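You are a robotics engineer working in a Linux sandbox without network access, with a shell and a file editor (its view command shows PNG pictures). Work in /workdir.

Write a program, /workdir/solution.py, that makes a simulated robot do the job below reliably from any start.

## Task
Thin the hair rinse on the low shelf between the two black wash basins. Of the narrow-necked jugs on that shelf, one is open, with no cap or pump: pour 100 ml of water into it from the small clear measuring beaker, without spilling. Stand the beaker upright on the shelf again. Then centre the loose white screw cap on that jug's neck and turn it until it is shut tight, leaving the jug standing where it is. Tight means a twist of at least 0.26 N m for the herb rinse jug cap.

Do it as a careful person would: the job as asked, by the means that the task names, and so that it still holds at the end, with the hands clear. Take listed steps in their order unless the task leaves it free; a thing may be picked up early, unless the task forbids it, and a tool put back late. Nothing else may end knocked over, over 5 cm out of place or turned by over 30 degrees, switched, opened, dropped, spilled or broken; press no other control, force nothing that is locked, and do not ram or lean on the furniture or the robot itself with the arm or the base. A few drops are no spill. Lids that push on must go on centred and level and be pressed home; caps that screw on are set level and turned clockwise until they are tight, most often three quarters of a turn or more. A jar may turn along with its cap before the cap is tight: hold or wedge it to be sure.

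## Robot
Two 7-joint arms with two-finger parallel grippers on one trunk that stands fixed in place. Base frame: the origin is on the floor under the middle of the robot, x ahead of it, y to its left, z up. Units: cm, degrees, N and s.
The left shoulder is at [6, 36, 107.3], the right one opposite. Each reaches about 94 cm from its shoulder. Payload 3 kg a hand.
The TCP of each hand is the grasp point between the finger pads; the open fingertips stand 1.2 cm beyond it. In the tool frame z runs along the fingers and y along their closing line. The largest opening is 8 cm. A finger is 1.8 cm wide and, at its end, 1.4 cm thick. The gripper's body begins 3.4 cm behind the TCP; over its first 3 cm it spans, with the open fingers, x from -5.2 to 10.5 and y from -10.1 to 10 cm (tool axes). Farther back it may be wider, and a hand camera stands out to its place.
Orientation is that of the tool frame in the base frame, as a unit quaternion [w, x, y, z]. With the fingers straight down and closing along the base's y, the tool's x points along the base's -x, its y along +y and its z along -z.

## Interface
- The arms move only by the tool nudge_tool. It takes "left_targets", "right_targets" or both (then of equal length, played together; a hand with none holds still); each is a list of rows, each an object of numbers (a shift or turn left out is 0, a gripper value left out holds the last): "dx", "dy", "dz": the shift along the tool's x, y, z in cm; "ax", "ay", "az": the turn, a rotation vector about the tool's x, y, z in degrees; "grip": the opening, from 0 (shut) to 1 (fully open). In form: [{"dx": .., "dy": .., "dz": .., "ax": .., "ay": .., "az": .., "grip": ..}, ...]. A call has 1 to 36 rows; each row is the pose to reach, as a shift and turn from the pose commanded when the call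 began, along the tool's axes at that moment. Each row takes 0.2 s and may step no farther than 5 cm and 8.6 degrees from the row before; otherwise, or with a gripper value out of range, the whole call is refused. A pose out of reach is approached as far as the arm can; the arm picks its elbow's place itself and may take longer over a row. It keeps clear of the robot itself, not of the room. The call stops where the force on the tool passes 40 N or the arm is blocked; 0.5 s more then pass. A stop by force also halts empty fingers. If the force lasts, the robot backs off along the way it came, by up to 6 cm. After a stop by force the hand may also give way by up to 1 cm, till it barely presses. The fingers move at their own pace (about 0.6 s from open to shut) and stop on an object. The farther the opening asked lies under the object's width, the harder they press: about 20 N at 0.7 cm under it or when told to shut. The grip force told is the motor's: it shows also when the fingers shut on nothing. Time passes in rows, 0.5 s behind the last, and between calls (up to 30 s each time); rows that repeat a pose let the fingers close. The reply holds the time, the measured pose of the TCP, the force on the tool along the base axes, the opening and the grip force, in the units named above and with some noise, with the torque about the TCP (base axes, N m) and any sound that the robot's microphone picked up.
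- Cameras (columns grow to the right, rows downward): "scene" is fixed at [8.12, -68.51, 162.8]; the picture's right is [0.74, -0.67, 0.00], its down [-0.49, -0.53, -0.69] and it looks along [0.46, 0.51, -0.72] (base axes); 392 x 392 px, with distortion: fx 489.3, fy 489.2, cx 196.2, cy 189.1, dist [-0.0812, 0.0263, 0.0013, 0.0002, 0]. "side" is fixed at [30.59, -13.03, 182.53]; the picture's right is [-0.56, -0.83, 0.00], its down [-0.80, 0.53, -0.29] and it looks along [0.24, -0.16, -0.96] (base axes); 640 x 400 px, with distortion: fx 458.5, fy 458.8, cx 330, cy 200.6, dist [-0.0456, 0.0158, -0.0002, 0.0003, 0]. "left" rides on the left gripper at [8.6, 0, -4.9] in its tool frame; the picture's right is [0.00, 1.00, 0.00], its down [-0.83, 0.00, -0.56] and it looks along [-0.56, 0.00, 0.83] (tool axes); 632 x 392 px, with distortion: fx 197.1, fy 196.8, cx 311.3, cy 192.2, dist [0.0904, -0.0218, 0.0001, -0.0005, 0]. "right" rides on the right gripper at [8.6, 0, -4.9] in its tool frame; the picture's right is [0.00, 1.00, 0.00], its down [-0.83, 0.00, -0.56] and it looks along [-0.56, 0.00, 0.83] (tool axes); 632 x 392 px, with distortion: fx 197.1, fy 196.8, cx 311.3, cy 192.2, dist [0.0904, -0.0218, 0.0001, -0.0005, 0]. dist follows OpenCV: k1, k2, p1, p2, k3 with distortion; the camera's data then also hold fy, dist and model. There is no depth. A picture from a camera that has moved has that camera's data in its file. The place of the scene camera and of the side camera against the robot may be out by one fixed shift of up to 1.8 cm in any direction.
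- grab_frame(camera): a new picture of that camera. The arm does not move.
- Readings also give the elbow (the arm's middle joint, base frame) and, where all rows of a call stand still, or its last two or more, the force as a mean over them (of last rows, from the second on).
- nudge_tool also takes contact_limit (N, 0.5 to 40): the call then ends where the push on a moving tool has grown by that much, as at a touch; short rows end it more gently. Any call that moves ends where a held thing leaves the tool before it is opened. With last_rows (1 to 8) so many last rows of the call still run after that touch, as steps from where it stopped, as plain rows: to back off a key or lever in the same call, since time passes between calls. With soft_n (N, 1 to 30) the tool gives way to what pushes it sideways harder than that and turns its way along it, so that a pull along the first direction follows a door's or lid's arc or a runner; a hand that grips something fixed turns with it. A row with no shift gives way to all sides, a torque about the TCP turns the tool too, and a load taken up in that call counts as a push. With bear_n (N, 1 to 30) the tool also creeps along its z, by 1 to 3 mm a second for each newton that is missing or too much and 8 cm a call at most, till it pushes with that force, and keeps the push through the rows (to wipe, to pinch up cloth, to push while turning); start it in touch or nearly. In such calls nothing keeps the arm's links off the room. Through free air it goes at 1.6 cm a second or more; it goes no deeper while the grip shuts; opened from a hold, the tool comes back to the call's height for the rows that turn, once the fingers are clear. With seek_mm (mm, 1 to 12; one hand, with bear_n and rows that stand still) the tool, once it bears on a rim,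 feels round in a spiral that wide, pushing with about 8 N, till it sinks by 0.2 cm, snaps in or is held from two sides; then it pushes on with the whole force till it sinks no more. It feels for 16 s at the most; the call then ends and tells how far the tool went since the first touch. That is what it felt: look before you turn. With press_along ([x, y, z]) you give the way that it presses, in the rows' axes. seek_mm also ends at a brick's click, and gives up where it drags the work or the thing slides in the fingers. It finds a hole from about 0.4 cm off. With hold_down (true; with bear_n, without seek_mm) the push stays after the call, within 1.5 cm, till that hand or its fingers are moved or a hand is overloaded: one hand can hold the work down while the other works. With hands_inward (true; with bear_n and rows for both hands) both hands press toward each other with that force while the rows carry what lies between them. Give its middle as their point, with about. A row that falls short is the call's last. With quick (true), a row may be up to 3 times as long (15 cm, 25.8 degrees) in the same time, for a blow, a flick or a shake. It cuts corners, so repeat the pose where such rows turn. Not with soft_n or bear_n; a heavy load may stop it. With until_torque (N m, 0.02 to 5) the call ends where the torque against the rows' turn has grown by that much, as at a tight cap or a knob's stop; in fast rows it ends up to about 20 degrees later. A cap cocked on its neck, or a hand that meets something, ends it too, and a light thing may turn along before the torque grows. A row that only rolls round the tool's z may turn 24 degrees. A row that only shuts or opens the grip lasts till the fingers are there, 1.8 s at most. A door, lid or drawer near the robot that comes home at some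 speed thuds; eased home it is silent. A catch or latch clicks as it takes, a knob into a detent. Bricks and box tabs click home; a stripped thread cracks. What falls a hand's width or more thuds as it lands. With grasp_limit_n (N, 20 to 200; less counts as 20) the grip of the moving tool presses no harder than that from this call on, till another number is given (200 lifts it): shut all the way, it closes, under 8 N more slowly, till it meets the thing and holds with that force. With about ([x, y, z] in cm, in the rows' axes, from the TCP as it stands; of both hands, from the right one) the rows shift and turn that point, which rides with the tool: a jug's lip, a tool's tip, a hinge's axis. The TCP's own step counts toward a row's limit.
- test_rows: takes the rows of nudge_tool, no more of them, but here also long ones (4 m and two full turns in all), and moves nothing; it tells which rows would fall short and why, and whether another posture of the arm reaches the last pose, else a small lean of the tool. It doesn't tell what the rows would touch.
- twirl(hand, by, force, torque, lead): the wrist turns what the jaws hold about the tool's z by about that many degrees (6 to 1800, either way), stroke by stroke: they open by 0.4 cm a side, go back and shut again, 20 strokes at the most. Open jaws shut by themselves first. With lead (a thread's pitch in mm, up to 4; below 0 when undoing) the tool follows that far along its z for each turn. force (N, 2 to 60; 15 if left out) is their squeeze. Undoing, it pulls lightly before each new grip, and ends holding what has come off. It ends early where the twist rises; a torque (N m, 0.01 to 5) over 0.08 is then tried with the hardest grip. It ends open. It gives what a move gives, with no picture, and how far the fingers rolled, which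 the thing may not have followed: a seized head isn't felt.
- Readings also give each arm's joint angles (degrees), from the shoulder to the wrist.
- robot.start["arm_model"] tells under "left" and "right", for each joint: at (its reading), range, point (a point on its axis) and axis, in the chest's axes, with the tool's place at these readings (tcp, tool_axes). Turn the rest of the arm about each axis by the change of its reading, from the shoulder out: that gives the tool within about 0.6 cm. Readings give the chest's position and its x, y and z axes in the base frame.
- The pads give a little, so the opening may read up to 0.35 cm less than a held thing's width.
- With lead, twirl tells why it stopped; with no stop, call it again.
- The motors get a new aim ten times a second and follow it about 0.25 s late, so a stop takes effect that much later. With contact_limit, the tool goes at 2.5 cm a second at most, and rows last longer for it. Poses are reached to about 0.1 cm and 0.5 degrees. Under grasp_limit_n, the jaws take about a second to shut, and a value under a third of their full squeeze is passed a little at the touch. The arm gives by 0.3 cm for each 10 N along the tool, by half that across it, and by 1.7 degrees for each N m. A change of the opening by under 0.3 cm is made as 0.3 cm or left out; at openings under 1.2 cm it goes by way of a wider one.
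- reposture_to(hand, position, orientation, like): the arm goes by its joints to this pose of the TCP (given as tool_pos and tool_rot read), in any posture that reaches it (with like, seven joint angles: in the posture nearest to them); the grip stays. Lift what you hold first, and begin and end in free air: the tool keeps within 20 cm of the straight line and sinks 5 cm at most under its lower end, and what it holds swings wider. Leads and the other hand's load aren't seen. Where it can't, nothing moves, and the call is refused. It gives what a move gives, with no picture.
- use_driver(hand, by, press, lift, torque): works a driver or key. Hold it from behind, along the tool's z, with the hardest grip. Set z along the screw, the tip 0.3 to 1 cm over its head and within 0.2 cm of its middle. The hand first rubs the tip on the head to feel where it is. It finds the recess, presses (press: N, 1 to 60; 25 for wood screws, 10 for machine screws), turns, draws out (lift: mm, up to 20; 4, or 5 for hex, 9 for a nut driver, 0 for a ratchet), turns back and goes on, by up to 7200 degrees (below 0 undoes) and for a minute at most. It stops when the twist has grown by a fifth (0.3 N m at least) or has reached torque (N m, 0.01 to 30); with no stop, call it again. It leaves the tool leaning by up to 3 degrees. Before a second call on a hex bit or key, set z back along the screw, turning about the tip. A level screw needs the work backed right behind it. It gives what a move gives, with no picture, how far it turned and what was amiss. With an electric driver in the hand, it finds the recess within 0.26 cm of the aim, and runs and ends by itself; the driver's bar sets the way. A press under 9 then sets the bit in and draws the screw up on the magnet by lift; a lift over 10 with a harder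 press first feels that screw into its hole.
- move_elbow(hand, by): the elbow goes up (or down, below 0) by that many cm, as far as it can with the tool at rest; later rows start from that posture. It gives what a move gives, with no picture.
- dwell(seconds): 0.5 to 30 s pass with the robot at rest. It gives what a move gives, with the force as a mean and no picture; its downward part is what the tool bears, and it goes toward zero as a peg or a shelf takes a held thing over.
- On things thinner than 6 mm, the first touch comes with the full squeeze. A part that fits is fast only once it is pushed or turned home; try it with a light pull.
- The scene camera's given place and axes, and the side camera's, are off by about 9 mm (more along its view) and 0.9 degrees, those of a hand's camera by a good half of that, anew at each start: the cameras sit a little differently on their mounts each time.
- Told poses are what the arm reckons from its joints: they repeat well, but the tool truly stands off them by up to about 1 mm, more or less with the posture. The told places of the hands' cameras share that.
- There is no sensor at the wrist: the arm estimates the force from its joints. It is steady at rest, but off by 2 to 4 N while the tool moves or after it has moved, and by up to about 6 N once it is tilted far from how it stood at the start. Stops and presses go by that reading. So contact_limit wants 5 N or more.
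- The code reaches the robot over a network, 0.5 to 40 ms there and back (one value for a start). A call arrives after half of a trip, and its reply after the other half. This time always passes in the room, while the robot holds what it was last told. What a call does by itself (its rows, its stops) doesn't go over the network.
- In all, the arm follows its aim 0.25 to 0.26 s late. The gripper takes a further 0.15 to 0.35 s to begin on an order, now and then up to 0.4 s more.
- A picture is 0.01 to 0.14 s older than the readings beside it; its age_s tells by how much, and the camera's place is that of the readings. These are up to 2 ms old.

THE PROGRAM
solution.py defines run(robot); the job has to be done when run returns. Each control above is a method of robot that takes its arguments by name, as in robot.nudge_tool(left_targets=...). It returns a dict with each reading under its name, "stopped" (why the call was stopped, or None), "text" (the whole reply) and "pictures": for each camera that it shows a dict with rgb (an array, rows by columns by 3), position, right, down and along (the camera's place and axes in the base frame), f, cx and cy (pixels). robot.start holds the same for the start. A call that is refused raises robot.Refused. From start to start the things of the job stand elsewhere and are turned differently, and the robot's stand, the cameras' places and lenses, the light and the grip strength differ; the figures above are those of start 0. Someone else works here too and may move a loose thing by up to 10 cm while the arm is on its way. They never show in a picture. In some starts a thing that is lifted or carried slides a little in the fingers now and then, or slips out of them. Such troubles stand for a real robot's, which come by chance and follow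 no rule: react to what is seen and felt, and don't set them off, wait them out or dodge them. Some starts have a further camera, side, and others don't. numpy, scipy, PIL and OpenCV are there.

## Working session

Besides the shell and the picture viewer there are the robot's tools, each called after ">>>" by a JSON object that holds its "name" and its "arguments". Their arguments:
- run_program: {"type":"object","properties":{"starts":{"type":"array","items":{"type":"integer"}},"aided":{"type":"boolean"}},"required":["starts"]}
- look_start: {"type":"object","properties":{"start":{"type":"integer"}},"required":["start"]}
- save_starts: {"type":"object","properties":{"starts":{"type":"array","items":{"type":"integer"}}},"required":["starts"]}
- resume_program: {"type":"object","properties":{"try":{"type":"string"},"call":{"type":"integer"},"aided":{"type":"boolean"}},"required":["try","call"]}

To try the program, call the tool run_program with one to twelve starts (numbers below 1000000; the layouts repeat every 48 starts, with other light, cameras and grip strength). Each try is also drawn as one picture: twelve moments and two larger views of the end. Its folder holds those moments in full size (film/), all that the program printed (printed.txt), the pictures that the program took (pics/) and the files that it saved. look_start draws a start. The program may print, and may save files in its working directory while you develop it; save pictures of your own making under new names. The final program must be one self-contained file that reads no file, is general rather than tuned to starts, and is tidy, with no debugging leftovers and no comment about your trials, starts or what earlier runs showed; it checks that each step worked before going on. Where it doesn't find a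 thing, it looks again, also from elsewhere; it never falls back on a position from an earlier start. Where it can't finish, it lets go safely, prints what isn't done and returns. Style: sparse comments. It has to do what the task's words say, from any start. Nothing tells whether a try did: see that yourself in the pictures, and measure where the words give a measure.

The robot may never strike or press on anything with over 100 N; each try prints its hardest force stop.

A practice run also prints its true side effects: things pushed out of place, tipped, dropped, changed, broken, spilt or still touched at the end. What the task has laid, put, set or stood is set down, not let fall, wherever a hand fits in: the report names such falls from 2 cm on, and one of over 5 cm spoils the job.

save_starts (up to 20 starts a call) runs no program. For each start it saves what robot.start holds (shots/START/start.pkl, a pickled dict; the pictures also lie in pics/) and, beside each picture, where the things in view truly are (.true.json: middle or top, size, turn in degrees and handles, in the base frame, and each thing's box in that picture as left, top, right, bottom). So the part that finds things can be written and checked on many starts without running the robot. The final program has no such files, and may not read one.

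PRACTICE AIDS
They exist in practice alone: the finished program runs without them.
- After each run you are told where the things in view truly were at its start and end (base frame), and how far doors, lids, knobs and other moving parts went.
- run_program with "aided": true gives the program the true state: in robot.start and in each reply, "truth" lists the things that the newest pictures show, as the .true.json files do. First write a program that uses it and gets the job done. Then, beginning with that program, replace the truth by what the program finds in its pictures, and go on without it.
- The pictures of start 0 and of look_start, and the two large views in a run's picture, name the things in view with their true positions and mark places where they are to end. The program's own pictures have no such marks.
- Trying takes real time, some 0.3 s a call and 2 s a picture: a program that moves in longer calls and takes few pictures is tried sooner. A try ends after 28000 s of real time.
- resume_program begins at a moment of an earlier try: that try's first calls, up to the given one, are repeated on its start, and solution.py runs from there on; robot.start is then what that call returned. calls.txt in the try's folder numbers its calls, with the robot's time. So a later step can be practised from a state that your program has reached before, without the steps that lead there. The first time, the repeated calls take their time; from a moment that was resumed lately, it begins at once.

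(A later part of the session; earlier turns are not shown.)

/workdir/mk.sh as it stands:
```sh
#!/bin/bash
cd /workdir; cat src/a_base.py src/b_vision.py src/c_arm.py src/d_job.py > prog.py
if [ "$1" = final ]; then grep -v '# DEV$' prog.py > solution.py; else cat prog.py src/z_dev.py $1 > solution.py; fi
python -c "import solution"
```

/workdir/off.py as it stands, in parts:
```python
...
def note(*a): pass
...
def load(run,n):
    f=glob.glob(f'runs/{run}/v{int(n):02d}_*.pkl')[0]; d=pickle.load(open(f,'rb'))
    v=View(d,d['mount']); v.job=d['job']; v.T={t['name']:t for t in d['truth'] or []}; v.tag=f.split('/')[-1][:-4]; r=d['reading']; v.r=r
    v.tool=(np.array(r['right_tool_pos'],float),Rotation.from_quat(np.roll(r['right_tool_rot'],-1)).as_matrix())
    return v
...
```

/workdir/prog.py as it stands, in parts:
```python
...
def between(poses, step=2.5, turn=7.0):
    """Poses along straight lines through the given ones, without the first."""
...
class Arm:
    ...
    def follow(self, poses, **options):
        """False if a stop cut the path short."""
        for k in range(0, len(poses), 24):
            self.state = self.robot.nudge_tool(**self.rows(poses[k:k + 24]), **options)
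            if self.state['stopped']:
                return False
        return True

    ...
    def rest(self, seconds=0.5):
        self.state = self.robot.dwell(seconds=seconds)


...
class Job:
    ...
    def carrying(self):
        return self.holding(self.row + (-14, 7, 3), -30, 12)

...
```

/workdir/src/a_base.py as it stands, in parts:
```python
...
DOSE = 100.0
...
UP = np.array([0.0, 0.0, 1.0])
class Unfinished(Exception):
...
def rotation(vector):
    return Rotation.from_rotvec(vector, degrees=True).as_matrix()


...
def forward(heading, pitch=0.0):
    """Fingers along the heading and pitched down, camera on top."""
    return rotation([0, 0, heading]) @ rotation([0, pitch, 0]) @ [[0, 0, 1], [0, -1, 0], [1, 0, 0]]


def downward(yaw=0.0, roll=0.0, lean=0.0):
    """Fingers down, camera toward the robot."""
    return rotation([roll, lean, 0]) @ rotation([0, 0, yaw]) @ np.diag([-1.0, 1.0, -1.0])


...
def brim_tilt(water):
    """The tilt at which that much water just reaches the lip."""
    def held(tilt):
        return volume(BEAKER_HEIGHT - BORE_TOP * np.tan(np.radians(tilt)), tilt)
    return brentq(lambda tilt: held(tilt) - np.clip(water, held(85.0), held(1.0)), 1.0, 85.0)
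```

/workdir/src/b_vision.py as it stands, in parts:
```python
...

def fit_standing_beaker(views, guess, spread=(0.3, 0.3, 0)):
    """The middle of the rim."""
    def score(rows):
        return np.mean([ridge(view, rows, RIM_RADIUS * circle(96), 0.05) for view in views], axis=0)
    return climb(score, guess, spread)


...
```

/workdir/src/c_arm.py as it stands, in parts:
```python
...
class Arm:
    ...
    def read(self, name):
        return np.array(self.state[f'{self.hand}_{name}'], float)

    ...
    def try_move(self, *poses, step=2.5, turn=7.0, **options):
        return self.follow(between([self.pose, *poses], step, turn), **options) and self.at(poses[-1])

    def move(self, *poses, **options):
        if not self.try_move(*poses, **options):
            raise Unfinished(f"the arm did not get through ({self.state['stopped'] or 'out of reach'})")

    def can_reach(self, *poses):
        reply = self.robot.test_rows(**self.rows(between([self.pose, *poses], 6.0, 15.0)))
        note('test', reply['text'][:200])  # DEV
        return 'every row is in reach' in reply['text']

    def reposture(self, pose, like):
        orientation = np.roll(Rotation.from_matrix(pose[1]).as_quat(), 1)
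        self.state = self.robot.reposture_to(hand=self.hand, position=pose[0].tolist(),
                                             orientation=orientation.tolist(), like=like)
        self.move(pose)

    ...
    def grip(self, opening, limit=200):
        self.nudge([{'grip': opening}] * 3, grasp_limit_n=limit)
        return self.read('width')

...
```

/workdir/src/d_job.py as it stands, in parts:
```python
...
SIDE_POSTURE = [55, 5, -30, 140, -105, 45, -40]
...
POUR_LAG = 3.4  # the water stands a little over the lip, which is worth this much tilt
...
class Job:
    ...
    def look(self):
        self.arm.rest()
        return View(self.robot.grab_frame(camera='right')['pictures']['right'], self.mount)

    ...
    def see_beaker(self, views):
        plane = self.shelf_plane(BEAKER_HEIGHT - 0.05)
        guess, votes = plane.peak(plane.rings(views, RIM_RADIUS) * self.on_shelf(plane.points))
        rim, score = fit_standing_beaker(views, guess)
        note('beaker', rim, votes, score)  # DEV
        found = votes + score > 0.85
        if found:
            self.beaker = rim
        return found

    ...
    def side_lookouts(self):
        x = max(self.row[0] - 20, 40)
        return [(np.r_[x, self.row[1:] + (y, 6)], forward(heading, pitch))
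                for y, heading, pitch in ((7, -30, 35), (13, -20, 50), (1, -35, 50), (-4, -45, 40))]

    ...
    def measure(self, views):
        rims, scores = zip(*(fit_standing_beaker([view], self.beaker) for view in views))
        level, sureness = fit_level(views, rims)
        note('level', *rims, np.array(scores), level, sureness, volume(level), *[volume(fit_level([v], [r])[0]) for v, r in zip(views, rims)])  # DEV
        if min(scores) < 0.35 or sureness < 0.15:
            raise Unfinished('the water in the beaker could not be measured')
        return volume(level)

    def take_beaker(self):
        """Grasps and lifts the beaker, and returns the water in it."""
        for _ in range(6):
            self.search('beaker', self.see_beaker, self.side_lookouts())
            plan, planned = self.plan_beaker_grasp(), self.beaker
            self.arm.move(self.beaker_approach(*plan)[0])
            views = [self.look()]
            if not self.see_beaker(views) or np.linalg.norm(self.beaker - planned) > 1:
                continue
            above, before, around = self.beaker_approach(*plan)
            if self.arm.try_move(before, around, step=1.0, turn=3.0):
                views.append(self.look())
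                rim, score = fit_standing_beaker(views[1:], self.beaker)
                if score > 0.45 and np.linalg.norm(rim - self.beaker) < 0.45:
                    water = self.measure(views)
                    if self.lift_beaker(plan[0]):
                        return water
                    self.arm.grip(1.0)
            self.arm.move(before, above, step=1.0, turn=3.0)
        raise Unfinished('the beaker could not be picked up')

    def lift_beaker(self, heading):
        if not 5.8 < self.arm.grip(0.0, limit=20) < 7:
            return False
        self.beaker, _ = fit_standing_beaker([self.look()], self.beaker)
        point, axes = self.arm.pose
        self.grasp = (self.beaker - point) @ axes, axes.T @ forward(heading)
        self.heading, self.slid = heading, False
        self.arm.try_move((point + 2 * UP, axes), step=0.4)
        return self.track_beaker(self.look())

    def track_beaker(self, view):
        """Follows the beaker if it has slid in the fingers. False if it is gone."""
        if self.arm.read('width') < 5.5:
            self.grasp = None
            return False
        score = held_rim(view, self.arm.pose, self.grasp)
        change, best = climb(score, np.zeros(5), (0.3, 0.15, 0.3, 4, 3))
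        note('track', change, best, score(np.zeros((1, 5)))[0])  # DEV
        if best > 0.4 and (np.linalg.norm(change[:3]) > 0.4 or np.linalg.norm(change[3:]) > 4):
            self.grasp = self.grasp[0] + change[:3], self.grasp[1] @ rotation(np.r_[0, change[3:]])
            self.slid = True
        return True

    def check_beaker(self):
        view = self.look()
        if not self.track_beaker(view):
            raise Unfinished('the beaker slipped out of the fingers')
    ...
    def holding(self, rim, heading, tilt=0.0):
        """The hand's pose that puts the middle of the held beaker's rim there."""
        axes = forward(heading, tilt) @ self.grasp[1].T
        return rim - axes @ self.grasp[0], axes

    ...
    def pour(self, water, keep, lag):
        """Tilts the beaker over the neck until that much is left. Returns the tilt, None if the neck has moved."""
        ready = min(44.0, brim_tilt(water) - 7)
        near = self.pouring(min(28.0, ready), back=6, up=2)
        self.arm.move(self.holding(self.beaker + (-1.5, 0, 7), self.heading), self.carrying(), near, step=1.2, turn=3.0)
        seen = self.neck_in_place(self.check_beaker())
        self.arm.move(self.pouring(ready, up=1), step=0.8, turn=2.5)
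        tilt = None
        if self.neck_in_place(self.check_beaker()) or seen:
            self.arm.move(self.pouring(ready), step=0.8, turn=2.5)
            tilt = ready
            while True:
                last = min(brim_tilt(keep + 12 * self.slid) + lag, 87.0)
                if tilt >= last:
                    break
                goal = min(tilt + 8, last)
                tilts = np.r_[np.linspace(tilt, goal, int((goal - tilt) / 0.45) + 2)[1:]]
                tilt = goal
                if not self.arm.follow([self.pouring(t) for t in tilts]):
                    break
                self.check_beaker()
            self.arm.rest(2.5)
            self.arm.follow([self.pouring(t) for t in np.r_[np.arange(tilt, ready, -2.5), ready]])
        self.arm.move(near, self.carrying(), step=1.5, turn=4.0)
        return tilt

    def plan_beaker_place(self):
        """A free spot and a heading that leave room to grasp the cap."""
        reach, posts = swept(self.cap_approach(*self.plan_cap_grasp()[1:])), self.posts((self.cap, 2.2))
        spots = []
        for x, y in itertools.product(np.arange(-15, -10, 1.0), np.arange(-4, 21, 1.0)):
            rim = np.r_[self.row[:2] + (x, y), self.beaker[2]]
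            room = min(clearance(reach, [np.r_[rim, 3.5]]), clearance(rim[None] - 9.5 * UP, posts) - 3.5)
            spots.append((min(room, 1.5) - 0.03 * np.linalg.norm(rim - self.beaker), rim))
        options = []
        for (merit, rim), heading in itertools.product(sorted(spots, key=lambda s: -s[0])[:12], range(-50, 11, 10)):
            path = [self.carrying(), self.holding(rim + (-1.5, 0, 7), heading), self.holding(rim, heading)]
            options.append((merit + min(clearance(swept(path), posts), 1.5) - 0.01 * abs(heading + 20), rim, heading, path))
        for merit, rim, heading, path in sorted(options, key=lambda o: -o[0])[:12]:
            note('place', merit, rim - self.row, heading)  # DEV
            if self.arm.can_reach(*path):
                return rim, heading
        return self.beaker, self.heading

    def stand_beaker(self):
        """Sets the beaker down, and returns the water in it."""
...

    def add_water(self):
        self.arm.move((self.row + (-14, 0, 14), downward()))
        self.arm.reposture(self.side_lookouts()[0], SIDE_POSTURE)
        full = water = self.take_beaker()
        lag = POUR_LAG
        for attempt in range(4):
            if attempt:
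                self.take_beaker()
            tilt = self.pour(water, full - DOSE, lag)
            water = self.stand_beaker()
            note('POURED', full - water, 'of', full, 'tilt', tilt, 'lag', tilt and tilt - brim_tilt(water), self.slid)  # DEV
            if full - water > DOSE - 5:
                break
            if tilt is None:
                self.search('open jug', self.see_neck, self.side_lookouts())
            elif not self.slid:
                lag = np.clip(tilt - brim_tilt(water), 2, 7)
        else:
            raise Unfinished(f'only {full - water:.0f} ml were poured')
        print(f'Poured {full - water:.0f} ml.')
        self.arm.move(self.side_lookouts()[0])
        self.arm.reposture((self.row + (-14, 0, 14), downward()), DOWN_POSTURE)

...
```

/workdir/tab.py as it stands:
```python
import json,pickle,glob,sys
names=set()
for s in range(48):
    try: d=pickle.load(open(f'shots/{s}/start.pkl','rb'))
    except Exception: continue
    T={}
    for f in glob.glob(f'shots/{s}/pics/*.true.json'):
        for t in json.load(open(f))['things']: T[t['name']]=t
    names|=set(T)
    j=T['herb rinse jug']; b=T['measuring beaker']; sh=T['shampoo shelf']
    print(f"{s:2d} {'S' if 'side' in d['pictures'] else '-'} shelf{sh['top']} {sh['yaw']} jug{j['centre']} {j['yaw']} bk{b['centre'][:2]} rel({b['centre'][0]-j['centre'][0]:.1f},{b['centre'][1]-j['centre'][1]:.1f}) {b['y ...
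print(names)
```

```bash
cd /workdir; python - <<'EOF'
s=open('src/b_vision.py').read()
s=s.replace("def fit_standing_beaker(views, guess, spread=(0.3, 0.3, 0)):","def fit_standing_beaker(views, guess, spread=(0.3, 0.3, 0.15)):")
open('src/b_vision.py','w').write(s)
s=open('src/d_job.py').read()
s=s.replace("rim, score = fit_standing_beaker(views, guess)\n","rim, score = fit_standing_beaker(views, guess, (0.3, 0.3, 0))\n")
s=s.replace("""        self.beaker, _ = fit_standing_beaker([self.look()], self.beaker)
        point, axes = self.arm.pose
        self.grasp = (self.beaker - point) @ axes, axes.T @ forward(heading)
""","""        self.beaker[:2] = fit_standing_beaker([self.look()], self.beaker)[0][:2]
        point, axes = self.arm.pose
        self.grasp = (self.beaker - point) @ axes, axes.T @ forward(heading)
""")
s=s.replace("np.linalg.norm(rim - self.beaker) < 0.45:","np.linalg.norm(rim - self.beaker) < 0.5:")
s=s.replace("""    def track_beaker(self, view):
        \"\"\"Follows the beaker if it has slid in the fingers. False if it is gone.\"\"\"""","""    def track_beaker(self, view, closely=False):
        \"\"\"Follows the beaker if it has slid in the fingers. False if it is gone.\"\"\"""")
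s=s.replace("""        if best > 0.4 and (np.linalg.norm(change[:3]) > 0.4 or np.linalg.norm(change[3:]) > 4):
            self.grasp = self.grasp[0] + change[:3], self.grasp[1] @ rotation(np.r_[0, change[3:]])
            self.slid = True
        return True

    def check_beaker(self):
        view = self.look()
        if not self.track_beaker(view):""","""        slid = np.linalg.norm(change[:3]) > 0.45 or np.linalg.norm(change[3:]) > 4
        if best > 0.45 and (slid or closely):
            self.grasp = self.grasp[0] + change[:3], self.grasp[1] @ rotation(np.r_[0, change[3:]])
            self.slid |= slid
        return True

    def check_beaker(self, closely=False):
        view = self.look()
        if not self.track_beaker(view, closely):""")
s=s.replace("""            if self.arm.can_reach(*path):
                return rim, heading""","""            if self.arm.can_reach(*path, *self.leaving(path[-1], heading)):
                return rim, heading""")
s=s.replace("""    def plan_beaker_place(self):""","""    @staticmethod
    def leaving(pose, heading):
        \"\"\"Straight back from the beaker until the fingers are off its wall, then up.\"\"\"
        (point, axes), ahead = pose, forward(heading)[:, 2]
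        return [(point - 2.2 * ahead + 0.3 * UP, axes), (point - 5 * ahead + 7 * UP, axes @ rotation([0, -12, 0]))]

    def plan_beaker_place(self):""")
s=s.replace("""for merit, rim, heading, path in sorted(options, key=lambda o: -o[0])[:12]:""","""for merit, rim, heading, path in sorted(options, key=lambda o: -o[0])[:30]:""")
a=s.index("        self.check_beaker()\n        rim, heading = self.plan_beaker_place()"); b=s.index("    def add_water")
s=s[:a]+'''        self.check_beaker(closely=True)
        rim, heading = self.plan_beaker_place()
        self.arm.move(self.holding(rim + (-1.5, 0, 7), heading), self.holding(rim + 2.5 * UP, heading), step=1.5, turn=4.0)
        self.check_beaker(closely=True)
        self.arm.move(self.holding(rim + 0.6 * UP, heading), step=0.5, turn=2.0)
        self.arm.try_move(self.holding(rim - 0.25 * UP, heading), step=0.1, contact_limit=7)
        note('down by', self.arm.pose[0] - self.holding(rim, heading)[0])  # DEV
        self.arm.grip(1.0, limit=20)
        self.grasp, self.beaker = None, rim
        self.look()  # DEV
        views = []
        for pose in self.leaving(self.arm.pose, heading):
            self.arm.try_move(pose, step=0.8, turn=3.0)
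            views.append(self.look())
        if not self.see_beaker(views[1:]):
            raise Unfinished('the beaker does not stand upright')
        return self.measure(views)

'''+s[b:]
open('src/d_job.py','w').write(s)
EOF
cat > ex8.py <<'EOF'

_pouring = Job.pouring
Job.pouring = lambda self, tilt, back=0.0, up=0.0: _pouring(self, tilt, back + 8.5 if back == 0 else 9, up)
Job.neck_in_place = lambda self, view: True
Job.close_jug = lambda self: None
DOSE_ = DOSE
def _add(self):
    self.arm.move((self.row + (-14, 0, 14), downward()))
    self.arm.reposture(self.side_lookouts()[0], SIDE_POSTURE)
    full = self.take_beaker()
    tilt = self.pour(full, full - DOSE, POUR_LAG)
    water = self.stand_beaker()
    print('full %.1f left %.1f poured %.1f tilt %.1f lag %.2f' % (full, water, full - water, tilt, tilt - brim_tilt(water)), self.slid)
Job.add_water = _add
EOF
./mk.sh ex8.py; python tab.py 2>/dev/null | head -50
```

```text
 0 S shelf[63.0, -27.0, 65.5] -90.0 jug[66.6, -30.8, 78.9] -94.0 bk[51.5, -20.0] rel(-15.1,10.8) -178.0 [6.8, 6.5, 10.0] []
 1 S shelf[48.0, -27.0, 65.5] -90.0 jug[52.4, -30.8, 78.9] -94.0 bk[37.9, -13.7] rel(-14.5,17.1) 170.0 [6.8, 6.5, 10.0] []
 2 S shelf[68.0, -32.0, 65.5] -90.0 jug[70.9, -35.8, 78.9] -94.0 bk[56.5, -26.9] rel(-14.4,8.9) -5.0 [6.8, 6.5, 10.0] []
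 3 S shelf[63.0, -27.0, 65.5] -90.0 jug[66.1, -30.8, 78.9] -94.0 bk[53.9, -19.0] rel(-12.2,11.8) -81.0 [6.8, 6.5, 10.0] []
 4 S shelf[68.0, -27.0, 65.5] -90.0 jug[72.4, -31.5, 78.9] -94.0 bk[55.7, -13.7] rel(-16.7,17.8) 2.0 [6.8, 6.5, 10.0] []
 5 S shelf[68.0, -32.0, 65.5] -90.0 jug[71.2, -35.8, 78.9] -94.0 bk[56.8, -24.5] rel(-14.4,11.3) 126.0 [6.8, 6.5, 10.0] []
 6 S shelf[73.0, -27.0, 65.5] -90.0 jug[77.4, -30.8, 78.9] -94.0 bk[62.5, -20.3] rel(-14.9,10.5) 153.0 [6.8, 6.5, 10.0] []
 7 S shelf[63.0, -27.0, 65.5] -90.0 jug[66.3, -30.8, 78.9] -94.0 bk[52.8, -18.6] rel(-13.5,12.2) -164.0 [6.8, 6.5, 10.0] []
 8 S shelf[58.0, -27.0, 65.5] -90.0 jug[62.4, -30.8, 78.9] -94.0 bk[47.7, -19.2] rel(-14.7,11.6) -67.0 [6.8, 6.5, 10.0] []
 9 S shelf[63.0, -27.0, 65.5] -90.0 jug[66.1, -30.8, 78.9] -94.0 bk[53.2, -15.2] rel(-12.9,15.6) -154.0 [6.8, 6.5, 10.0] []
10 S shelf[73.0, -27.0, 65.5] -90.0 jug[76.1, -30.8, 78.9] -94.0 bk[60.9, -13.9] rel(-15.2,16.9) 9.0 [6.8, 6.5, 10.0] []
11 S shelf[68.0, -27.0, 65.5] -90.0 jug[72.4, -30.8, 78.9] -94.0 bk[56.6, -21.5] rel(-15.8,9.3) -6.0 [6.8, 6.5, 10.0] []
12 S shelf[68.0, -27.0, 65.5] -90.0 jug[72.4, -30.8, 78.9] -94.0 bk[57.7, -18.5] rel(-14.7,12.3) 169.0 [6.8, 6.5, 10.0] []
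13 S shelf[68.0, -27.0, 65.5] -90.0 jug[72.4, -30.8, 78.9] -94.0 bk[57.3, -12.4] rel(-15.1,18.4) 92.0 [6.8, 6.5, 10.0] []
14 S shelf[73.0, -27.0, 65.5] -90.0 jug[77.4, -30.8, 78.9] -94.0 bk[62.8, -19.2] rel(-14.6,11.6) -107.0 [6.8, 6.5, 10.0] []
15 S shelf[73.0, -27.0, 65.5] -90.0 jug[77.4, -30.8, 78.9] -94.0 bk[63.7, -14.0] rel(-13.7,16.8) -133.0 [6.8, 6.5, 10.0] []
16 S shelf[68.0, -32.0, 65.5] -90.0 jug[72.4, -35.8, 78.9] -94.0 bk[56.7, -25.3] rel(-15.7,10.5) -31.0 [6.8, 6.5, 10.0] []
17 S shelf[63.0, -32.0, 65.5] -90.0 jug[67.4, -35.8, 78.9] -94.0 bk[52.1, -24.2] rel(-15.3,11.6) 52.0 [6.8, 6.5, 10.0] []
18 S shelf[68.0, -27.0, 65.5] -90.0 jug[72.4, -30.8, 78.9] -94.0 bk[59.5, -20.2] rel(-12.9,10.6) -126.0 [6.8, 6.5, 10.0] []
19 S shelf[68.0, -27.0, 65.5] -90.0 jug[72.4, -30.8, 78.9] -94.0 bk[60.3, -16.7] rel(-12.1,14.1) -34.0 [6.8, 6.5, 10.0] []
20 S shelf[68.0, -27.0, 65.5] -90.0 jug[72.4, -30.8, 78.9] -94.0 bk[58.0, -18.3] rel(-14.4,12.5) -152.0 [6.8, 6.5, 10.0] []
21 S shelf[73.0, -27.0, 65.5] -90.0 jug[77.4, -30.8, 78.9] -94.0 bk[61.2, -21.4] rel(-16.2,9.4) 1.0 [6.8, 6.5, 10.0] []
22 S shelf[68.0, -27.0, 65.5] -90.0 jug[71.0, -30.8, 78.9] -94.0 bk[58.5, -14.7] rel(-12.5,16.1) -154.0 [6.8, 6.5, 10.0] []
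23 S shelf[73.0, -27.0, 65.5] -90.0 jug[76.0, -30.8, 78.9] -94.0 bk[62.1, -21.3] rel(-13.9,9.5) 112.0 [6.8, 6.5, 10.0] []
24 S shelf[73.0, -27.0, 65.5] -90.0 jug[77.4, -30.8, 78.9] -94.0 bk[65.0, -18.5] rel(-12.4,12.3) 179.0 [6.8, 6.5, 10.0] []
25 S shelf[73.0, -27.0, 65.5] -90.0 jug[75.9, -30.8, 78.9] -94.0 bk[61.5, -19.6] rel(-14.4,11.2) -119.0 [6.8, 6.5, 10.0] []
26 S shelf[73.0, -27.0, 65.5] -90.0 jug[77.4, -30.8, 78.9] -94.0 bk[63.2, -14.9] rel(-14.2,15.9) 116.0 [6.8, 6.5, 10.0] []
27 S shelf[68.0, -32.0, 65.5] -90.0 jug[72.4, -35.8, 78.9] -94.0 bk[59.1, -25.5] rel(-13.3,10.3) 45.0 [6.8, 6.5, 10.0] []
28 S shelf[68.0, -27.0, 65.5] -90.0 jug[72.4, -30.8, 78.9] -94.0 bk[58.5, -12.9] rel(-13.9,17.9) 85.0 [6.8, 6.5, 10.0] []
29 S shelf[68.0, -27.0, 65.5] -90.0 jug[72.4, -30.8, 78.9] -94.0 bk[59.7, -20.9] rel(-12.7,9.9) 133.0 [6.8, 6.5, 10.0] []
30 S shelf[68.0, -27.0, 65.5] -90.0 jug[72.4, -30.8, 78.9] -94.0 bk[56.8, -14.1] rel(-15.6,16.7) 12.0 [6.8, 6.5, 10.0] []
31 S shelf[68.0, -27.0, 65.5] -90.0 jug[72.4, -30.8, 78.9] -94.0 bk[59.2, -13.6] rel(-13.2,17.2) -16.0 [6.8, 6.5, 10.0] []
32 S shelf[63.0, -27.0, 65.5] -90.0 jug[67.4, -31.6, 78.9] -94.0 bk[55.4, -15.8] rel(-12.0,15.8) -112.0 [6.8, 6.5, 10.0] []
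33 S shelf[68.0, -27.0, 65.5] -90.0 jug[72.4, -30.8, 78.9] -94.0 bk[57.9, -15.2] rel(-14.5,15.6) -134.0 [6.8, 6.5, 10.0] []
34 S shelf[68.0, -27.0, 65.5] -90.0 jug[72.4, -30.8, 78.9] -94.0 bk[57.9, -19.6] rel(-14.5,11.2) -115.0 [6.8, 6.5, 10.0] []
35 S shelf[73.0, -27.0, 65.5] -90.0 jug[77.4, -30.8, 78.9] -94.0 bk[65.2, -18.2] rel(-12.2,12.6) 101.0 [6.8, 6.5, 10.0] []
36 S shelf[73.0, -27.0, 65.5] -90.0 jug[77.4, -30.8, 78.9] -94.0 bk[64.7, -15.7] rel(-12.7,15.1) -107.0 [6.8, 6.5, 10.0] []
37 S shelf[63.0, -27.0, 65.5] -90.0 jug[67.4, -29.7, 78.9] -94.0 bk[52.7, -12.7] rel(-14.7,17.0) 156.0 [6.8, 6.5, 10.0] []
38 S shelf[63.0, -27.0, 65.5] -90.0 jug[67.4, -30.8, 78.9] -94.0 bk[54.8, -18.8] rel(-12.6,12.0) -83.0 [6.8, 6.5, 10.0] []
39 S shelf[63.0, -27.0, 65.5] -90.0 jug[67.4, -30.8, 78.9] -94.0 bk[54.0, -13.8] rel(-13.4,17.0) -119.0 [6.8, 6.5, 10.0] []
40 S shelf[68.0, -27.0, 65.5] -90.0 jug[72.4, -30.8, 78.9] -94.0 bk[58.9, -18.7] rel(-13.5,12.1) -27.0 [6.8, 6.5, 10.0] []
41 S shelf[63.0, -27.0, 65.5] -90.0 jug[67.4, -30.8, 78.9] -94.0 bk[54.8, -15.6] rel(-12.6,15.2) -108.0 [6.8, 6.5, 10.0] []
42 S shelf[68.0, -27.0, 65.5] -90.0 jug[72.4, -30.8, 78.9] -94.0 bk[58.6, -21.0] rel(-13.8,9.8) 67.0 [6.8, 6.5, 10.0] []
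43 S shelf[68.0, -27.0, 65.5] -90.0 jug[72.4, -29.9, 78.9] -94.0 bk[60.0, -15.4] rel(-12.4,14.5) -147.0 [6.8, 6.5, 10.0] []
44 S shelf[63.0, -27.0, 65.5] -90.0 jug[66.5, -30.8, 78.9] -94.0 bk[50.9, -21.2] rel(-15.6,9.6) 108.0 [6.8, 6.5, 10.0] []
45 S shelf[63.0, -32.0, 65.5] -90.0 jug[67.4, -35.8, 78.9] -94.0 bk[55.9, -20.7] rel(-11.5,15.1) -4.0 [6.8, 6.5, 10.0] []
46 S shelf[73.0, -27.0, 65.5] -90.0 jug[77.4, -30.8, 78.9] -94.0 bk[64.7, -12.7] rel(-12.7,18.1) -94.0 [6.8, 6.5, 10.0] []
47 S shelf[68.0, -27.0, 65.5] -90.0 jug[71.0, -30.8, 78.9] -94.0 bk[58.1, -18.7] rel(-12.9,12.1) -162.0 [6.8, 6.5, 10.0] []
{'shampoo shelf', 'detangler jug cap', 'yellow scrub sponge', 'left bowl tap knob', 'shampoo pump jug', 'frosted mixing jar', 'blue shampoo jug', 'blue shampoo jug cap', 'detangler jug', 'herb rinse jug', 'shampoo pump', 'measuring beaker'}
```

>>> {"name": "run_program", "arguments": {"starts": [6,15,24,10], "aided": true}}

```text
start 6: the program ran to its end; ended at 122 s after 89 calls; force stops 0; side effects: spilled 101 ml or g; something was spilt; picture: runs/017_start6/film.png
truly, at the start (base frame, cm): measuring beaker middle [62.5, -20.3, 70.5], turned 153.0 degrees; herb rinse jug middle [77.4, -30.8, 78.9], turned -94.0 degrees; shampoo shelf top [73.0, -27.0, 65.5], turned -90.0 degrees; shampoo pump middle [80.2, -6.2, 100.0], slid to -0.0 (shut 0.0, open 1.8); left bowl tap knob middle [77.5, 12.2, 93.0], turned to 0.0 degrees (shut 0.0, open 90.0); blue shampoo jug cap middle [77.5, -42.4, 91.7], turned -94.0 degrees
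truly, at the end (base frame, cm): measuring beaker middle [62.5, -12.8, 70.5], turned 176.0 degrees; herb rinse jug middle [77.4, -30.8, 78.9], turned -94.0 degrees; shampoo shelf top [73.0, -27.0, 65.5], turned -90.0 degrees; drain hair strainer middle [62.3, -3.7, 67.2], turned -90.0 degrees; detangler jug middle [77.4, -18.9, 78.9], turned -98.0 degrees; herb rinse jug cap middle [63.0, -29.0, 66.4], turned -90.0 degrees; detangler jug cap middle [77.5, -18.8, 91.7], turned -98.0 degrees; shampoo pump jug middle [81.8, -5.0, 81.1], turned -52.0 degrees; shampoo pump middle [80.2, -6.2, 100.0], slid to -0.0 (shut 0.0, open 1.8); frosted mixing jar middle [63.8, -46.5, 76.5], turned -90.0 degrees; left bowl tap knob middle [77.5, 12.2, 93.0], turned to 0.0 degrees (shut 0.0, open 90.0); blue shampoo jug middle [77.4, -42.5, 78.9], turned -94.0 degrees; left spray head middle [62.3, 23.1, 68.8], turned -90.0 degrees; blue shampoo jug cap middle [77.5, -42.4, 91.7], turned -94.0 degrees
truly, parts that move: shampoo pump slides from 0 (shut) to 18 (open) mm: -0 at the start, -0 to -0 on the way, -0 at the end; left bowl tap knob turns from 0 (shut) to 90 (open) degrees: 0 at the start, 0 to 0 on the way, 0 at the end
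full 135.1 left 36.5 poured 98.5 tilt 77.3 lag 3.75 False
The cap is tight.

start 15: the program ran to its end; ended at 64 s after 48 calls; force stops 0; side effects: developer beaker was dropped, not set down; picture: runs/017_start15/film.png
truly, at the start (base frame, cm): measuring beaker middle [63.7, -14.0, 70.5], turned -133.0 degrees; herb rinse jug middle [77.4, -30.8, 78.9], turned -94.0 degrees; shampoo shelf top [73.0, -27.0, 65.5], turned -90.0 degrees; blue shampoo jug cap middle [77.5, -42.4, 91.7], turned -94.0 degrees; shampoo pump middle [80.2, -6.2, 100.0], slid to -0.0 (shut 0.0, open 1.8); yellow scrub sponge middle [85.5, -27.8, 124.8]; left bowl tap knob middle [77.5, 12.2, 93.0], turned to 0.0 degrees (shut 0.0, open 90.0); detangler jug cap middle [77.5, -18.8, 91.7], turned -98.0 degrees
truly, at the end (base frame, cm): measuring beaker middle [63.3, -18.1, 70.5], turned -160.0 degrees; herb rinse jug middle [77.4, -30.8, 78.9], turned -94.0 degrees; shampoo shelf top [73.0, -27.0, 65.5], turned -90.0 degrees; detangler jug cap middle [77.5, -18.8, 91.7], turned -98.0 degrees; detangler jug middle [77.4, -18.9, 78.9], turned -98.0 degrees; herb rinse jug cap middle [63.0, -29.0, 66.4], turned -90.0 degrees; drain hair strainer middle [62.3, -3.7, 67.2], turned -90.0 degrees; shampoo pump jug middle [81.8, -4.9, 81.1], turned -52.0 degrees; shampoo pump middle [80.2, -6.2, 100.0], slid to -0.0 (shut 0.0, open 1.8); blue shampoo jug cap middle [77.5, -42.4, 91.7], turned -94.0 degrees; blue shampoo jug middle [77.4, -42.5, 78.9], turned -94.0 degrees; frosted mixing jar middle [63.8, -46.5, 76.5], turned -90.0 degrees; left bowl tap knob middle [77.5, 12.2, 93.0], turned to 0.0 degrees (shut 0.0, open 90.0)
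truly, parts that move: shampoo pump slides from 0 (shut) to 18 (open) mm: -0 at the start, -0 to -0 on the way, -0 at the end; left bowl tap knob turns from 0 (shut) to 90 (open) degrees: 0 at the start, 0 to 0 on the way, 0 at the end
Not done: the arm did not get through (stopped in row 13 (right hand): the held thing left the tool; the commanded pose is now the measured one)

start 24: the program ran to its end; ended at 124 s after 89 calls; force stops 0; side effects: spilled 102 ml or g; something was spilt; picture: runs/017_start24/film.png
truly, at the start (base frame, cm): measuring beaker middle [65.0, -18.5, 70.5], turned 179.0 degrees; herb rinse jug middle [77.4, -30.8, 78.9], turned -94.0 degrees; shampoo shelf top [73.0, -27.0, 65.5], turned -90.0 degrees; blue shampoo jug cap middle [77.5, -42.4, 91.7], turned -94.0 degrees; yellow scrub sponge middle [85.5, -27.8, 124.8]; frosted mixing jar middle [63.8, -46.5, 76.5], turned -90.0 degrees
truly, at the end (base frame, cm): measuring beaker middle [62.5, -12.6, 70.5], turned -180.0 degrees; herb rinse jug middle [77.4, -30.8, 78.9], turned -94.0 degrees; shampoo shelf top [73.0, -27.0, 65.5], turned -90.0 degrees; drain hair strainer middle [62.3, -3.7, 67.2], turned -90.0 degrees; detangler jug middle [77.4, -18.9, 78.9], turned -98.0 degrees; herb rinse jug cap middle [63.0, -29.0, 66.4], turned -90.0 degrees; detangler jug cap middle [77.5, -18.8, 91.7], turned -98.0 degrees; shampoo pump jug middle [81.8, -4.9, 81.1], turned -52.0 degrees; shampoo pump middle [80.2, -6.2, 100.0], slid to -0.0 (shut 0.0, open 1.8); frosted mixing jar middle [63.8, -46.5, 76.5], turned -90.0 degrees; left bowl tap knob middle [77.5, 12.2, 93.0], turned to 0.0 degrees (shut 0.0, open 90.0); blue shampoo jug middle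 [77.4, -42.5, 78.9], turned -94.0 degrees; left spray head middle [62.3, 23.1, 68.8], turned -90.0 degrees; blue shampoo jug cap middle [77.5, -42.4, 91.7], turned -94.0 degrees
truly, parts that move: shampoo pump slides from 0 (shut) to 18 (open) mm: -0 at the start, -0 to -0 on the way, -0 at the end; left bowl tap knob turns from 0 (shut) to 90 (open) degrees: 0 at the start, 0 to 0 on the way, 0 at the end
full 149.5 left 45.2 poured 104.3 tilt 74.1 lag 2.46 False
The cap is tight.

start 10: the program ran to its end; ended at 128 s after 90 calls; force stops 0; side effects: spilled 102 ml or g; something was spilt; picture: runs/017_start10/film.png
truly, at the start (base frame, cm): measuring beaker middle [60.9, -13.9, 70.5], turned 9.0 degrees; herb rinse jug middle [76.1, -30.8, 78.9], turned -94.0 degrees; shampoo shelf top [73.0, -27.0, 65.5], turned -90.0 degrees; shampoo pump middle [78.9, -6.2, 100.0], slid to -0.0 (shut 0.0, open 1.8); yellow scrub sponge middle [85.5, -27.8, 124.8]; left bowl tap knob middle [77.5, 12.2, 93.0], turned to 0.0 degrees (shut 0.0, open 90.0); detangler jug cap middle [76.2, -18.8, 91.7], turned -98.0 degrees
truly, at the end (base frame, cm): measuring beaker middle [61.1, -12.6, 70.5], turned 20.0 degrees; herb rinse jug middle [76.1, -30.8, 78.9], turned -94.0 degrees; shampoo shelf top [73.0, -27.0, 65.5], turned -90.0 degrees; drain hair strainer middle [61.0, -3.7, 67.2], turned -90.0 degrees; detangler jug middle [76.1, -18.9, 78.9], turned -98.0 degrees; herb rinse jug cap middle [63.0, -29.0, 66.4], turned -90.0 degrees; detangler jug cap middle [76.2, -18.8, 91.7], turned -98.0 degrees; shampoo pump jug middle [80.5, -4.9, 81.1], turned -52.0 degrees; shampoo pump middle [78.9, -6.2, 100.0], slid to -0.0 (shut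 0.0, open 1.8); frosted mixing jar middle [62.5, -46.5, 76.5], turned -90.0 degrees; left bowl tap knob middle [77.5, 12.2, 93.0], turned to 0.0 degrees (shut 0.0, open 90.0); blue shampoo jug middle [76.1, -42.5, 78.9], turned -94.0 degrees; left spray head middle [62.3, 23.1, 68.8], turned -90.0 degrees; blue shampoo jug cap middle [76.2, -42.4, 91.7], turned -94.0 degrees
truly, parts that move: shampoo pump slides from 0 (shut) to 18 (open) mm: -0 at the start, -0 to -0 on the way, -0 at the end; left bowl tap knob turns from 0 (shut) to 90 (open) degrees: 0 at the start, 0 to 0 on the way, 0 at the end
full 130.7 left 31.6 poured 99.1 tilt 78.4 lag 3.62 False
The cap is tight.
```

```bash
cd /workdir; grep -v "survey t" runs/017_start15/log.txt | cut -c1-240 | sed 's/ J\[[^ ]*//' | tail -n 8; tail -4 runs/017_start15/calls.txt; ls runs/017_start15/film; for s in 6 24 10; do grep -A3 "down by" runs/017_start$s/log.txt | cut -c1-130 | sed 's/ q=[^ ]*//; s/ J\[.*//'; grep level runs/017_start$s/log.txt; done
```

```text
  [10 take_beaker t=50.7 w=8.01 g=0.1 q=[21,35,10,135,-149,72,-10]] B[63.7,-14.0,70.5]/-133/0 C[63.0,-29.0,66.4]/-90/0
beaker [63.61,-13.93,75.21] 0.81 0.92
  [11 take_beaker t=54.6 w=8.01 g=0.1 q=[24,56,5,120,-153,88,-6]] B[63.7,-14.0,70.5]/-133/0 C[63.0,-29.0,66.4]/-90/0
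level [63.59,-13.93,75.23] [63.52,-13.97,75.36] [0.92,0.87] 5.75 0.59 132.87 133.97 132.87
  [12 lift_beaker t=58.0 w=6.41 g=19.0 q=[24,56,5,120,-153,88,-6]] B[63.7,-14.0,70.5]/-133/0 C[63.0,-29.0,66.4]/-90/0
  [13 lift_beaker t=60.5 w=6.41 g=18.8 q=[23,52,6,122,-153,87,-7]] B[63.7,-14.1,72.5]/-133/0 C[63.0,-29.0,66.4]/-90/0
track [0.13,-0.04,0.01,0.15,-0.12] 0.81 0.23
  MOVE move pour [12.94,30.79] ['stopped in row 13 (right hand): the held thing left the tool; the commanded pose is now the measured one']
45 59.5 s nudge_tool
46 60.5 s dwell
47 60.5 s grab_frame
48 63.6 s nudge_tool
00_0s.png
01_6s.png
02_12s.png
03_18s.png
04_25s.png
05_31s.png
06_31s.png
07_42s.png
08_47s.png
09_54s.png
10_60s.png
11_64s.png
down by [0.12,-0.01,0.21]
  [23 stand_beaker t=116.3 w=8.0 g=0.1 B[62.5,-12.8,70.5]/176/0
  [24 stand_beaker t=118.5 w=8.0 g=0.0 B[62.5,-12.8,70.5]/176/0
  [25 stand_beaker t=122.0 w=8.0 g=0.0 B[62.5,-12.8,70.5]/176/0
level [62.51,-20.28,75.38] [62.53,-20.28,75.43] [0.95,0.91] 5.83 0.65 135.07 136.17 134.52
level [62.47,-12.76,75.50] [62.52,-12.72,75.39] [0.88,0.96] 1.89 0.46 36.54 35.64 38.80
down by [0.02,-0.01,0.17]
  [23 stand_beaker t=117.8 w=8.0 g=0.0 B[62.5,-12.6,70.5]/-180/0
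  [24 stand_beaker t=120.0 w=8.0 g=0.1 B[62.5,-12.6,70.5]/-180/0
  [25 stand_beaker t=123.6 w=8.0 g=0.1 B[62.5,-12.6,70.5]/-180/0
level [64.94,-18.57,75.39] [64.89,-18.58,75.47] [0.90,0.91] 6.35 0.68 149.54 148.41 149.54
level [62.47,-12.67,75.40] [62.44,-12.69,75.37] [0.87,0.95] 2.27 0.52 45.22 44.75 46.60
down by [0.02,0.04,0.05]
  [23 stand_beaker t=122.2 w=8.0 g=0.1 B[61.1,-12.6,70.5]/20/0
  [24 stand_beaker t=124.4 w=8.0 g=0.1 B[61.1,-12.6,70.5]/20/0
  [25 stand_beaker t=128.0 w=8.0 g=0.1 B[61.1,-12.6,70.5]/20/0
level [60.80,-13.92,75.29] [60.86,-13.95,75.39] [0.90,0.89] 5.67 0.57 130.68 132.32 130.14
level [61.02,-12.62,75.43] [61.03,-12.62,75.32] [0.80,0.88] 1.67 0.35 31.60 30.70 34.29
```

View /workdir/runs/017_start15/film.png

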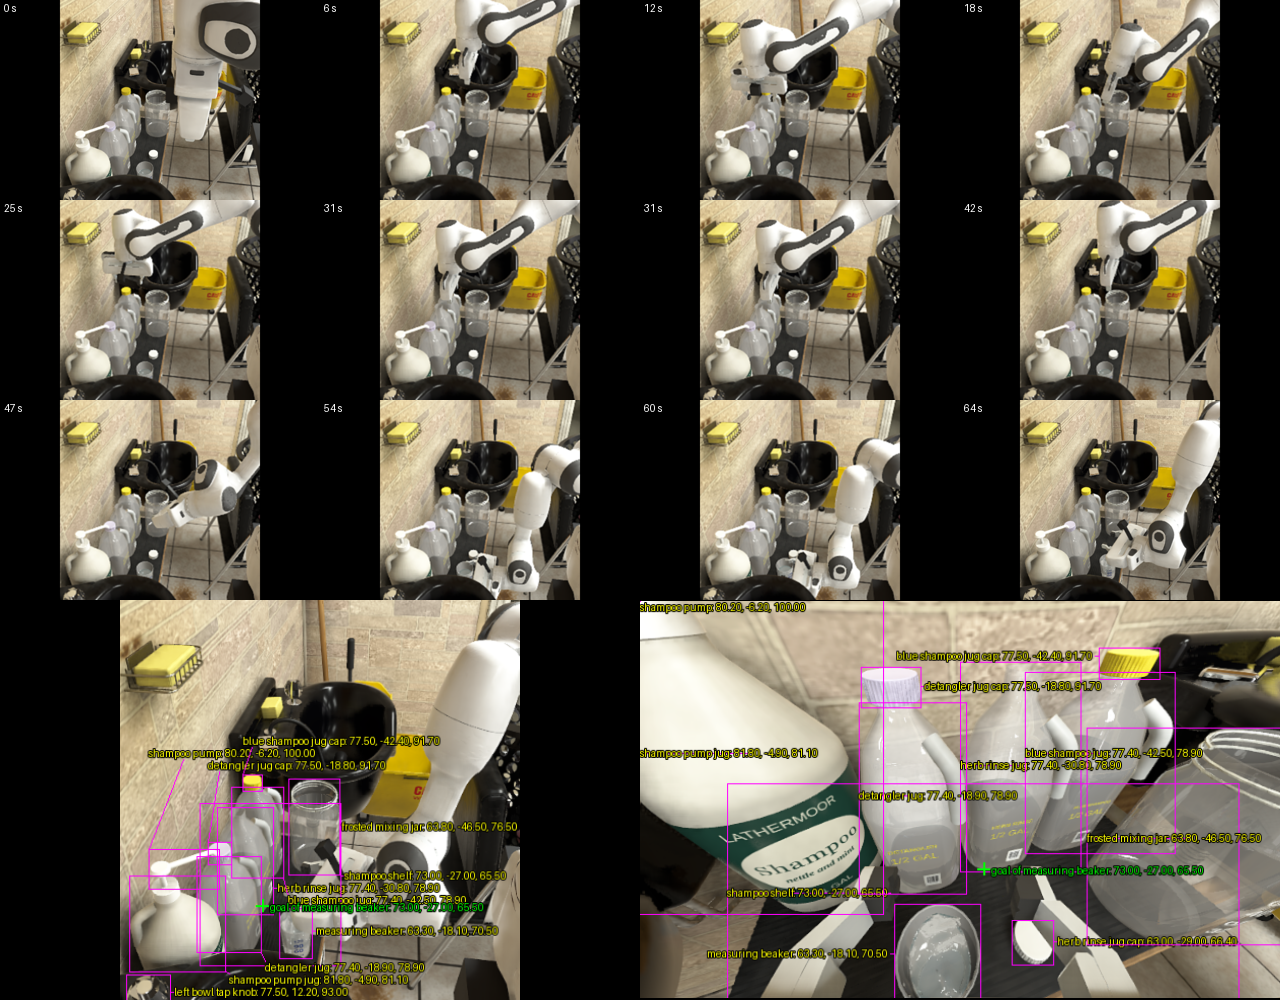

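```bash
cd /workdir; cat > ex9.py <<'EOF'

def run(robot):
    import pickle
    job = Job(robot); arm = job.arm
    d = pickle.load(open('/workdir/runs/017_start15/v13_lift_beaker.pkl', 'rb')); job.__dict__.update(d['job'])
    path = between([arm.pose, job.holding(job.beaker + (-1.5, 0, 7), job.heading), job.carrying()], 1.2, 3.0)
    arm.follow(path)
    print(arm.state['text'])
    for k in range(3):
        T = {x['name']: x for x in robot.grab_frame(camera='right')['truth']}
        print(arm.state['time_s'], arm.read('width'), arm.read('grasp_force'), T['measuring beaker']['centre'], T['measuring beaker'].get('tilt'))
        arm.rest(0.5)
EOF
cat prog.py ex9.py > solution.py; echo 'def note(*a): pass' >> solution.py
```

```text
(no output)
```

>>> {"name": "resume_program", "arguments": {"try": "runs/017_start15", "call": 47, "aided": true}}

```text
start 15: the program ran to its end; ended at 67 s after 7 calls; force stops 0; side effects: developer beaker was dropped, not set down; something was spilt; picture: runs/018_start15/film.png
truly, at the start (base frame, cm): measuring beaker middle [63.7, -14.0, 70.5], turned -133.0 degrees; herb rinse jug middle [77.4, -30.8, 78.9], turned -94.0 degrees; shampoo shelf top [73.0, -27.0, 65.5], turned -90.0 degrees; blue shampoo jug cap middle [77.5, -42.4, 91.7], turned -94.0 degrees; shampoo pump middle [80.2, -6.2, 100.0], slid to -0.0 (shut 0.0, open 1.8); yellow scrub sponge middle [85.5, -27.8, 124.8]; left bowl tap knob middle [77.5, 12.2, 93.0], turned to 0.0 degrees (shut 0.0, open 90.0); detangler jug cap middle [77.5, -18.8, 91.7], turned -98.0 degrees
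truly, at the end (base frame, cm): measuring beaker middle [63.5, -16.7, 70.5], turned -159.0 degrees; herb rinse jug middle [77.4, -30.8, 78.9], turned -94.0 degrees; shampoo shelf top [73.0, -27.0, 65.5], turned -90.0 degrees; detangler jug cap middle [77.5, -18.8, 91.7], turned -98.0 degrees; detangler jug middle [77.4, -18.9, 78.9], turned -98.0 degrees; herb rinse jug cap middle [63.0, -29.0, 66.4], turned -90.0 degrees; drain hair strainer middle [62.3, -3.7, 67.2], turned -90.0 degrees; shampoo pump jug middle [81.8, -4.9, 81.1], turned -52.0 degrees; shampoo pump middle [80.2, -6.2, 100.0], slid to -0.0 (shut 0.0, open 1.8); blue shampoo jug cap middle [77.5, -42.4, 91.7], turned -94.0 degrees; blue shampoo jug middle [77.4, -42.5, 78.9], turned -94.0 degrees; frosted mixing jar middle [63.8, -46.5, 76.5], turned -90.0 degrees; left bowl tap knob middle [77.5, 12.2, 93.0], turned to 0.0 degrees (shut 0.0, open 90.0)
truly, parts that move: shampoo pump slides from 0 (shut) to 18 (open) mm: -0 at the start, -0 to -0 on the way, -0 at the end; left bowl tap knob turns from 0 (shut) to 90 (open) degrees: 0 at the start, 0 to 0 on the way, 0 at the end
time_s: 63.8
left_tool_pos: [38.04, 28.0, 121.94]
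left_tool_rot: [0.001, 0.0, 1.0, 0.0]
left_ft_force: [1.9, 1.7, 0.2]
left_moment: [0.03, -0.12, -0.09]
left_width: 8.01
left_grasp_force: 0.1
left_joint angles: [20.1, -41.3, -4.2, 134.3, -2.8, 86.8, 17.1]
left_elbow: [-7.6, 41.59, 136.51]
right_tool_pos: [62.26, -19.06, 86.47]
right_tool_rot: [0.094, 0.742, -0.115, 0.654]
right_ft_force: [-1.7, 2.1, -1.4]
right_moment: [-0.29, -0.51, -0.36]
right_width: 4.91
right_grasp_force: 0.0
right_joint angles: [19.3, 28.5, 9.5, 133.5, -132.5, 73.1, -16.0]
right_elbow: [26.49, -27.39, 131.21]
right joints allow a turn about the tool's z of: [140.0, -200.0]
chest position: [-0.02, 0.02, 107.29]
chest axes: [[1.0, 0.0, 0.0001], [0.0, 1.0, -0.0001], [-0.0001, 0.0001, 1.0]]
stopped in row 13 (right hand): the held thing left the tool; the commanded pose is now the measured one
63.8 4.91 0.0 [63.5, -16.7, 70.5] 0
64.8 2.24 0.1 [63.5, -16.7, 70.5] 0
65.8 0.0 20.5 [63.5, -16.7, 70.5] 0
```

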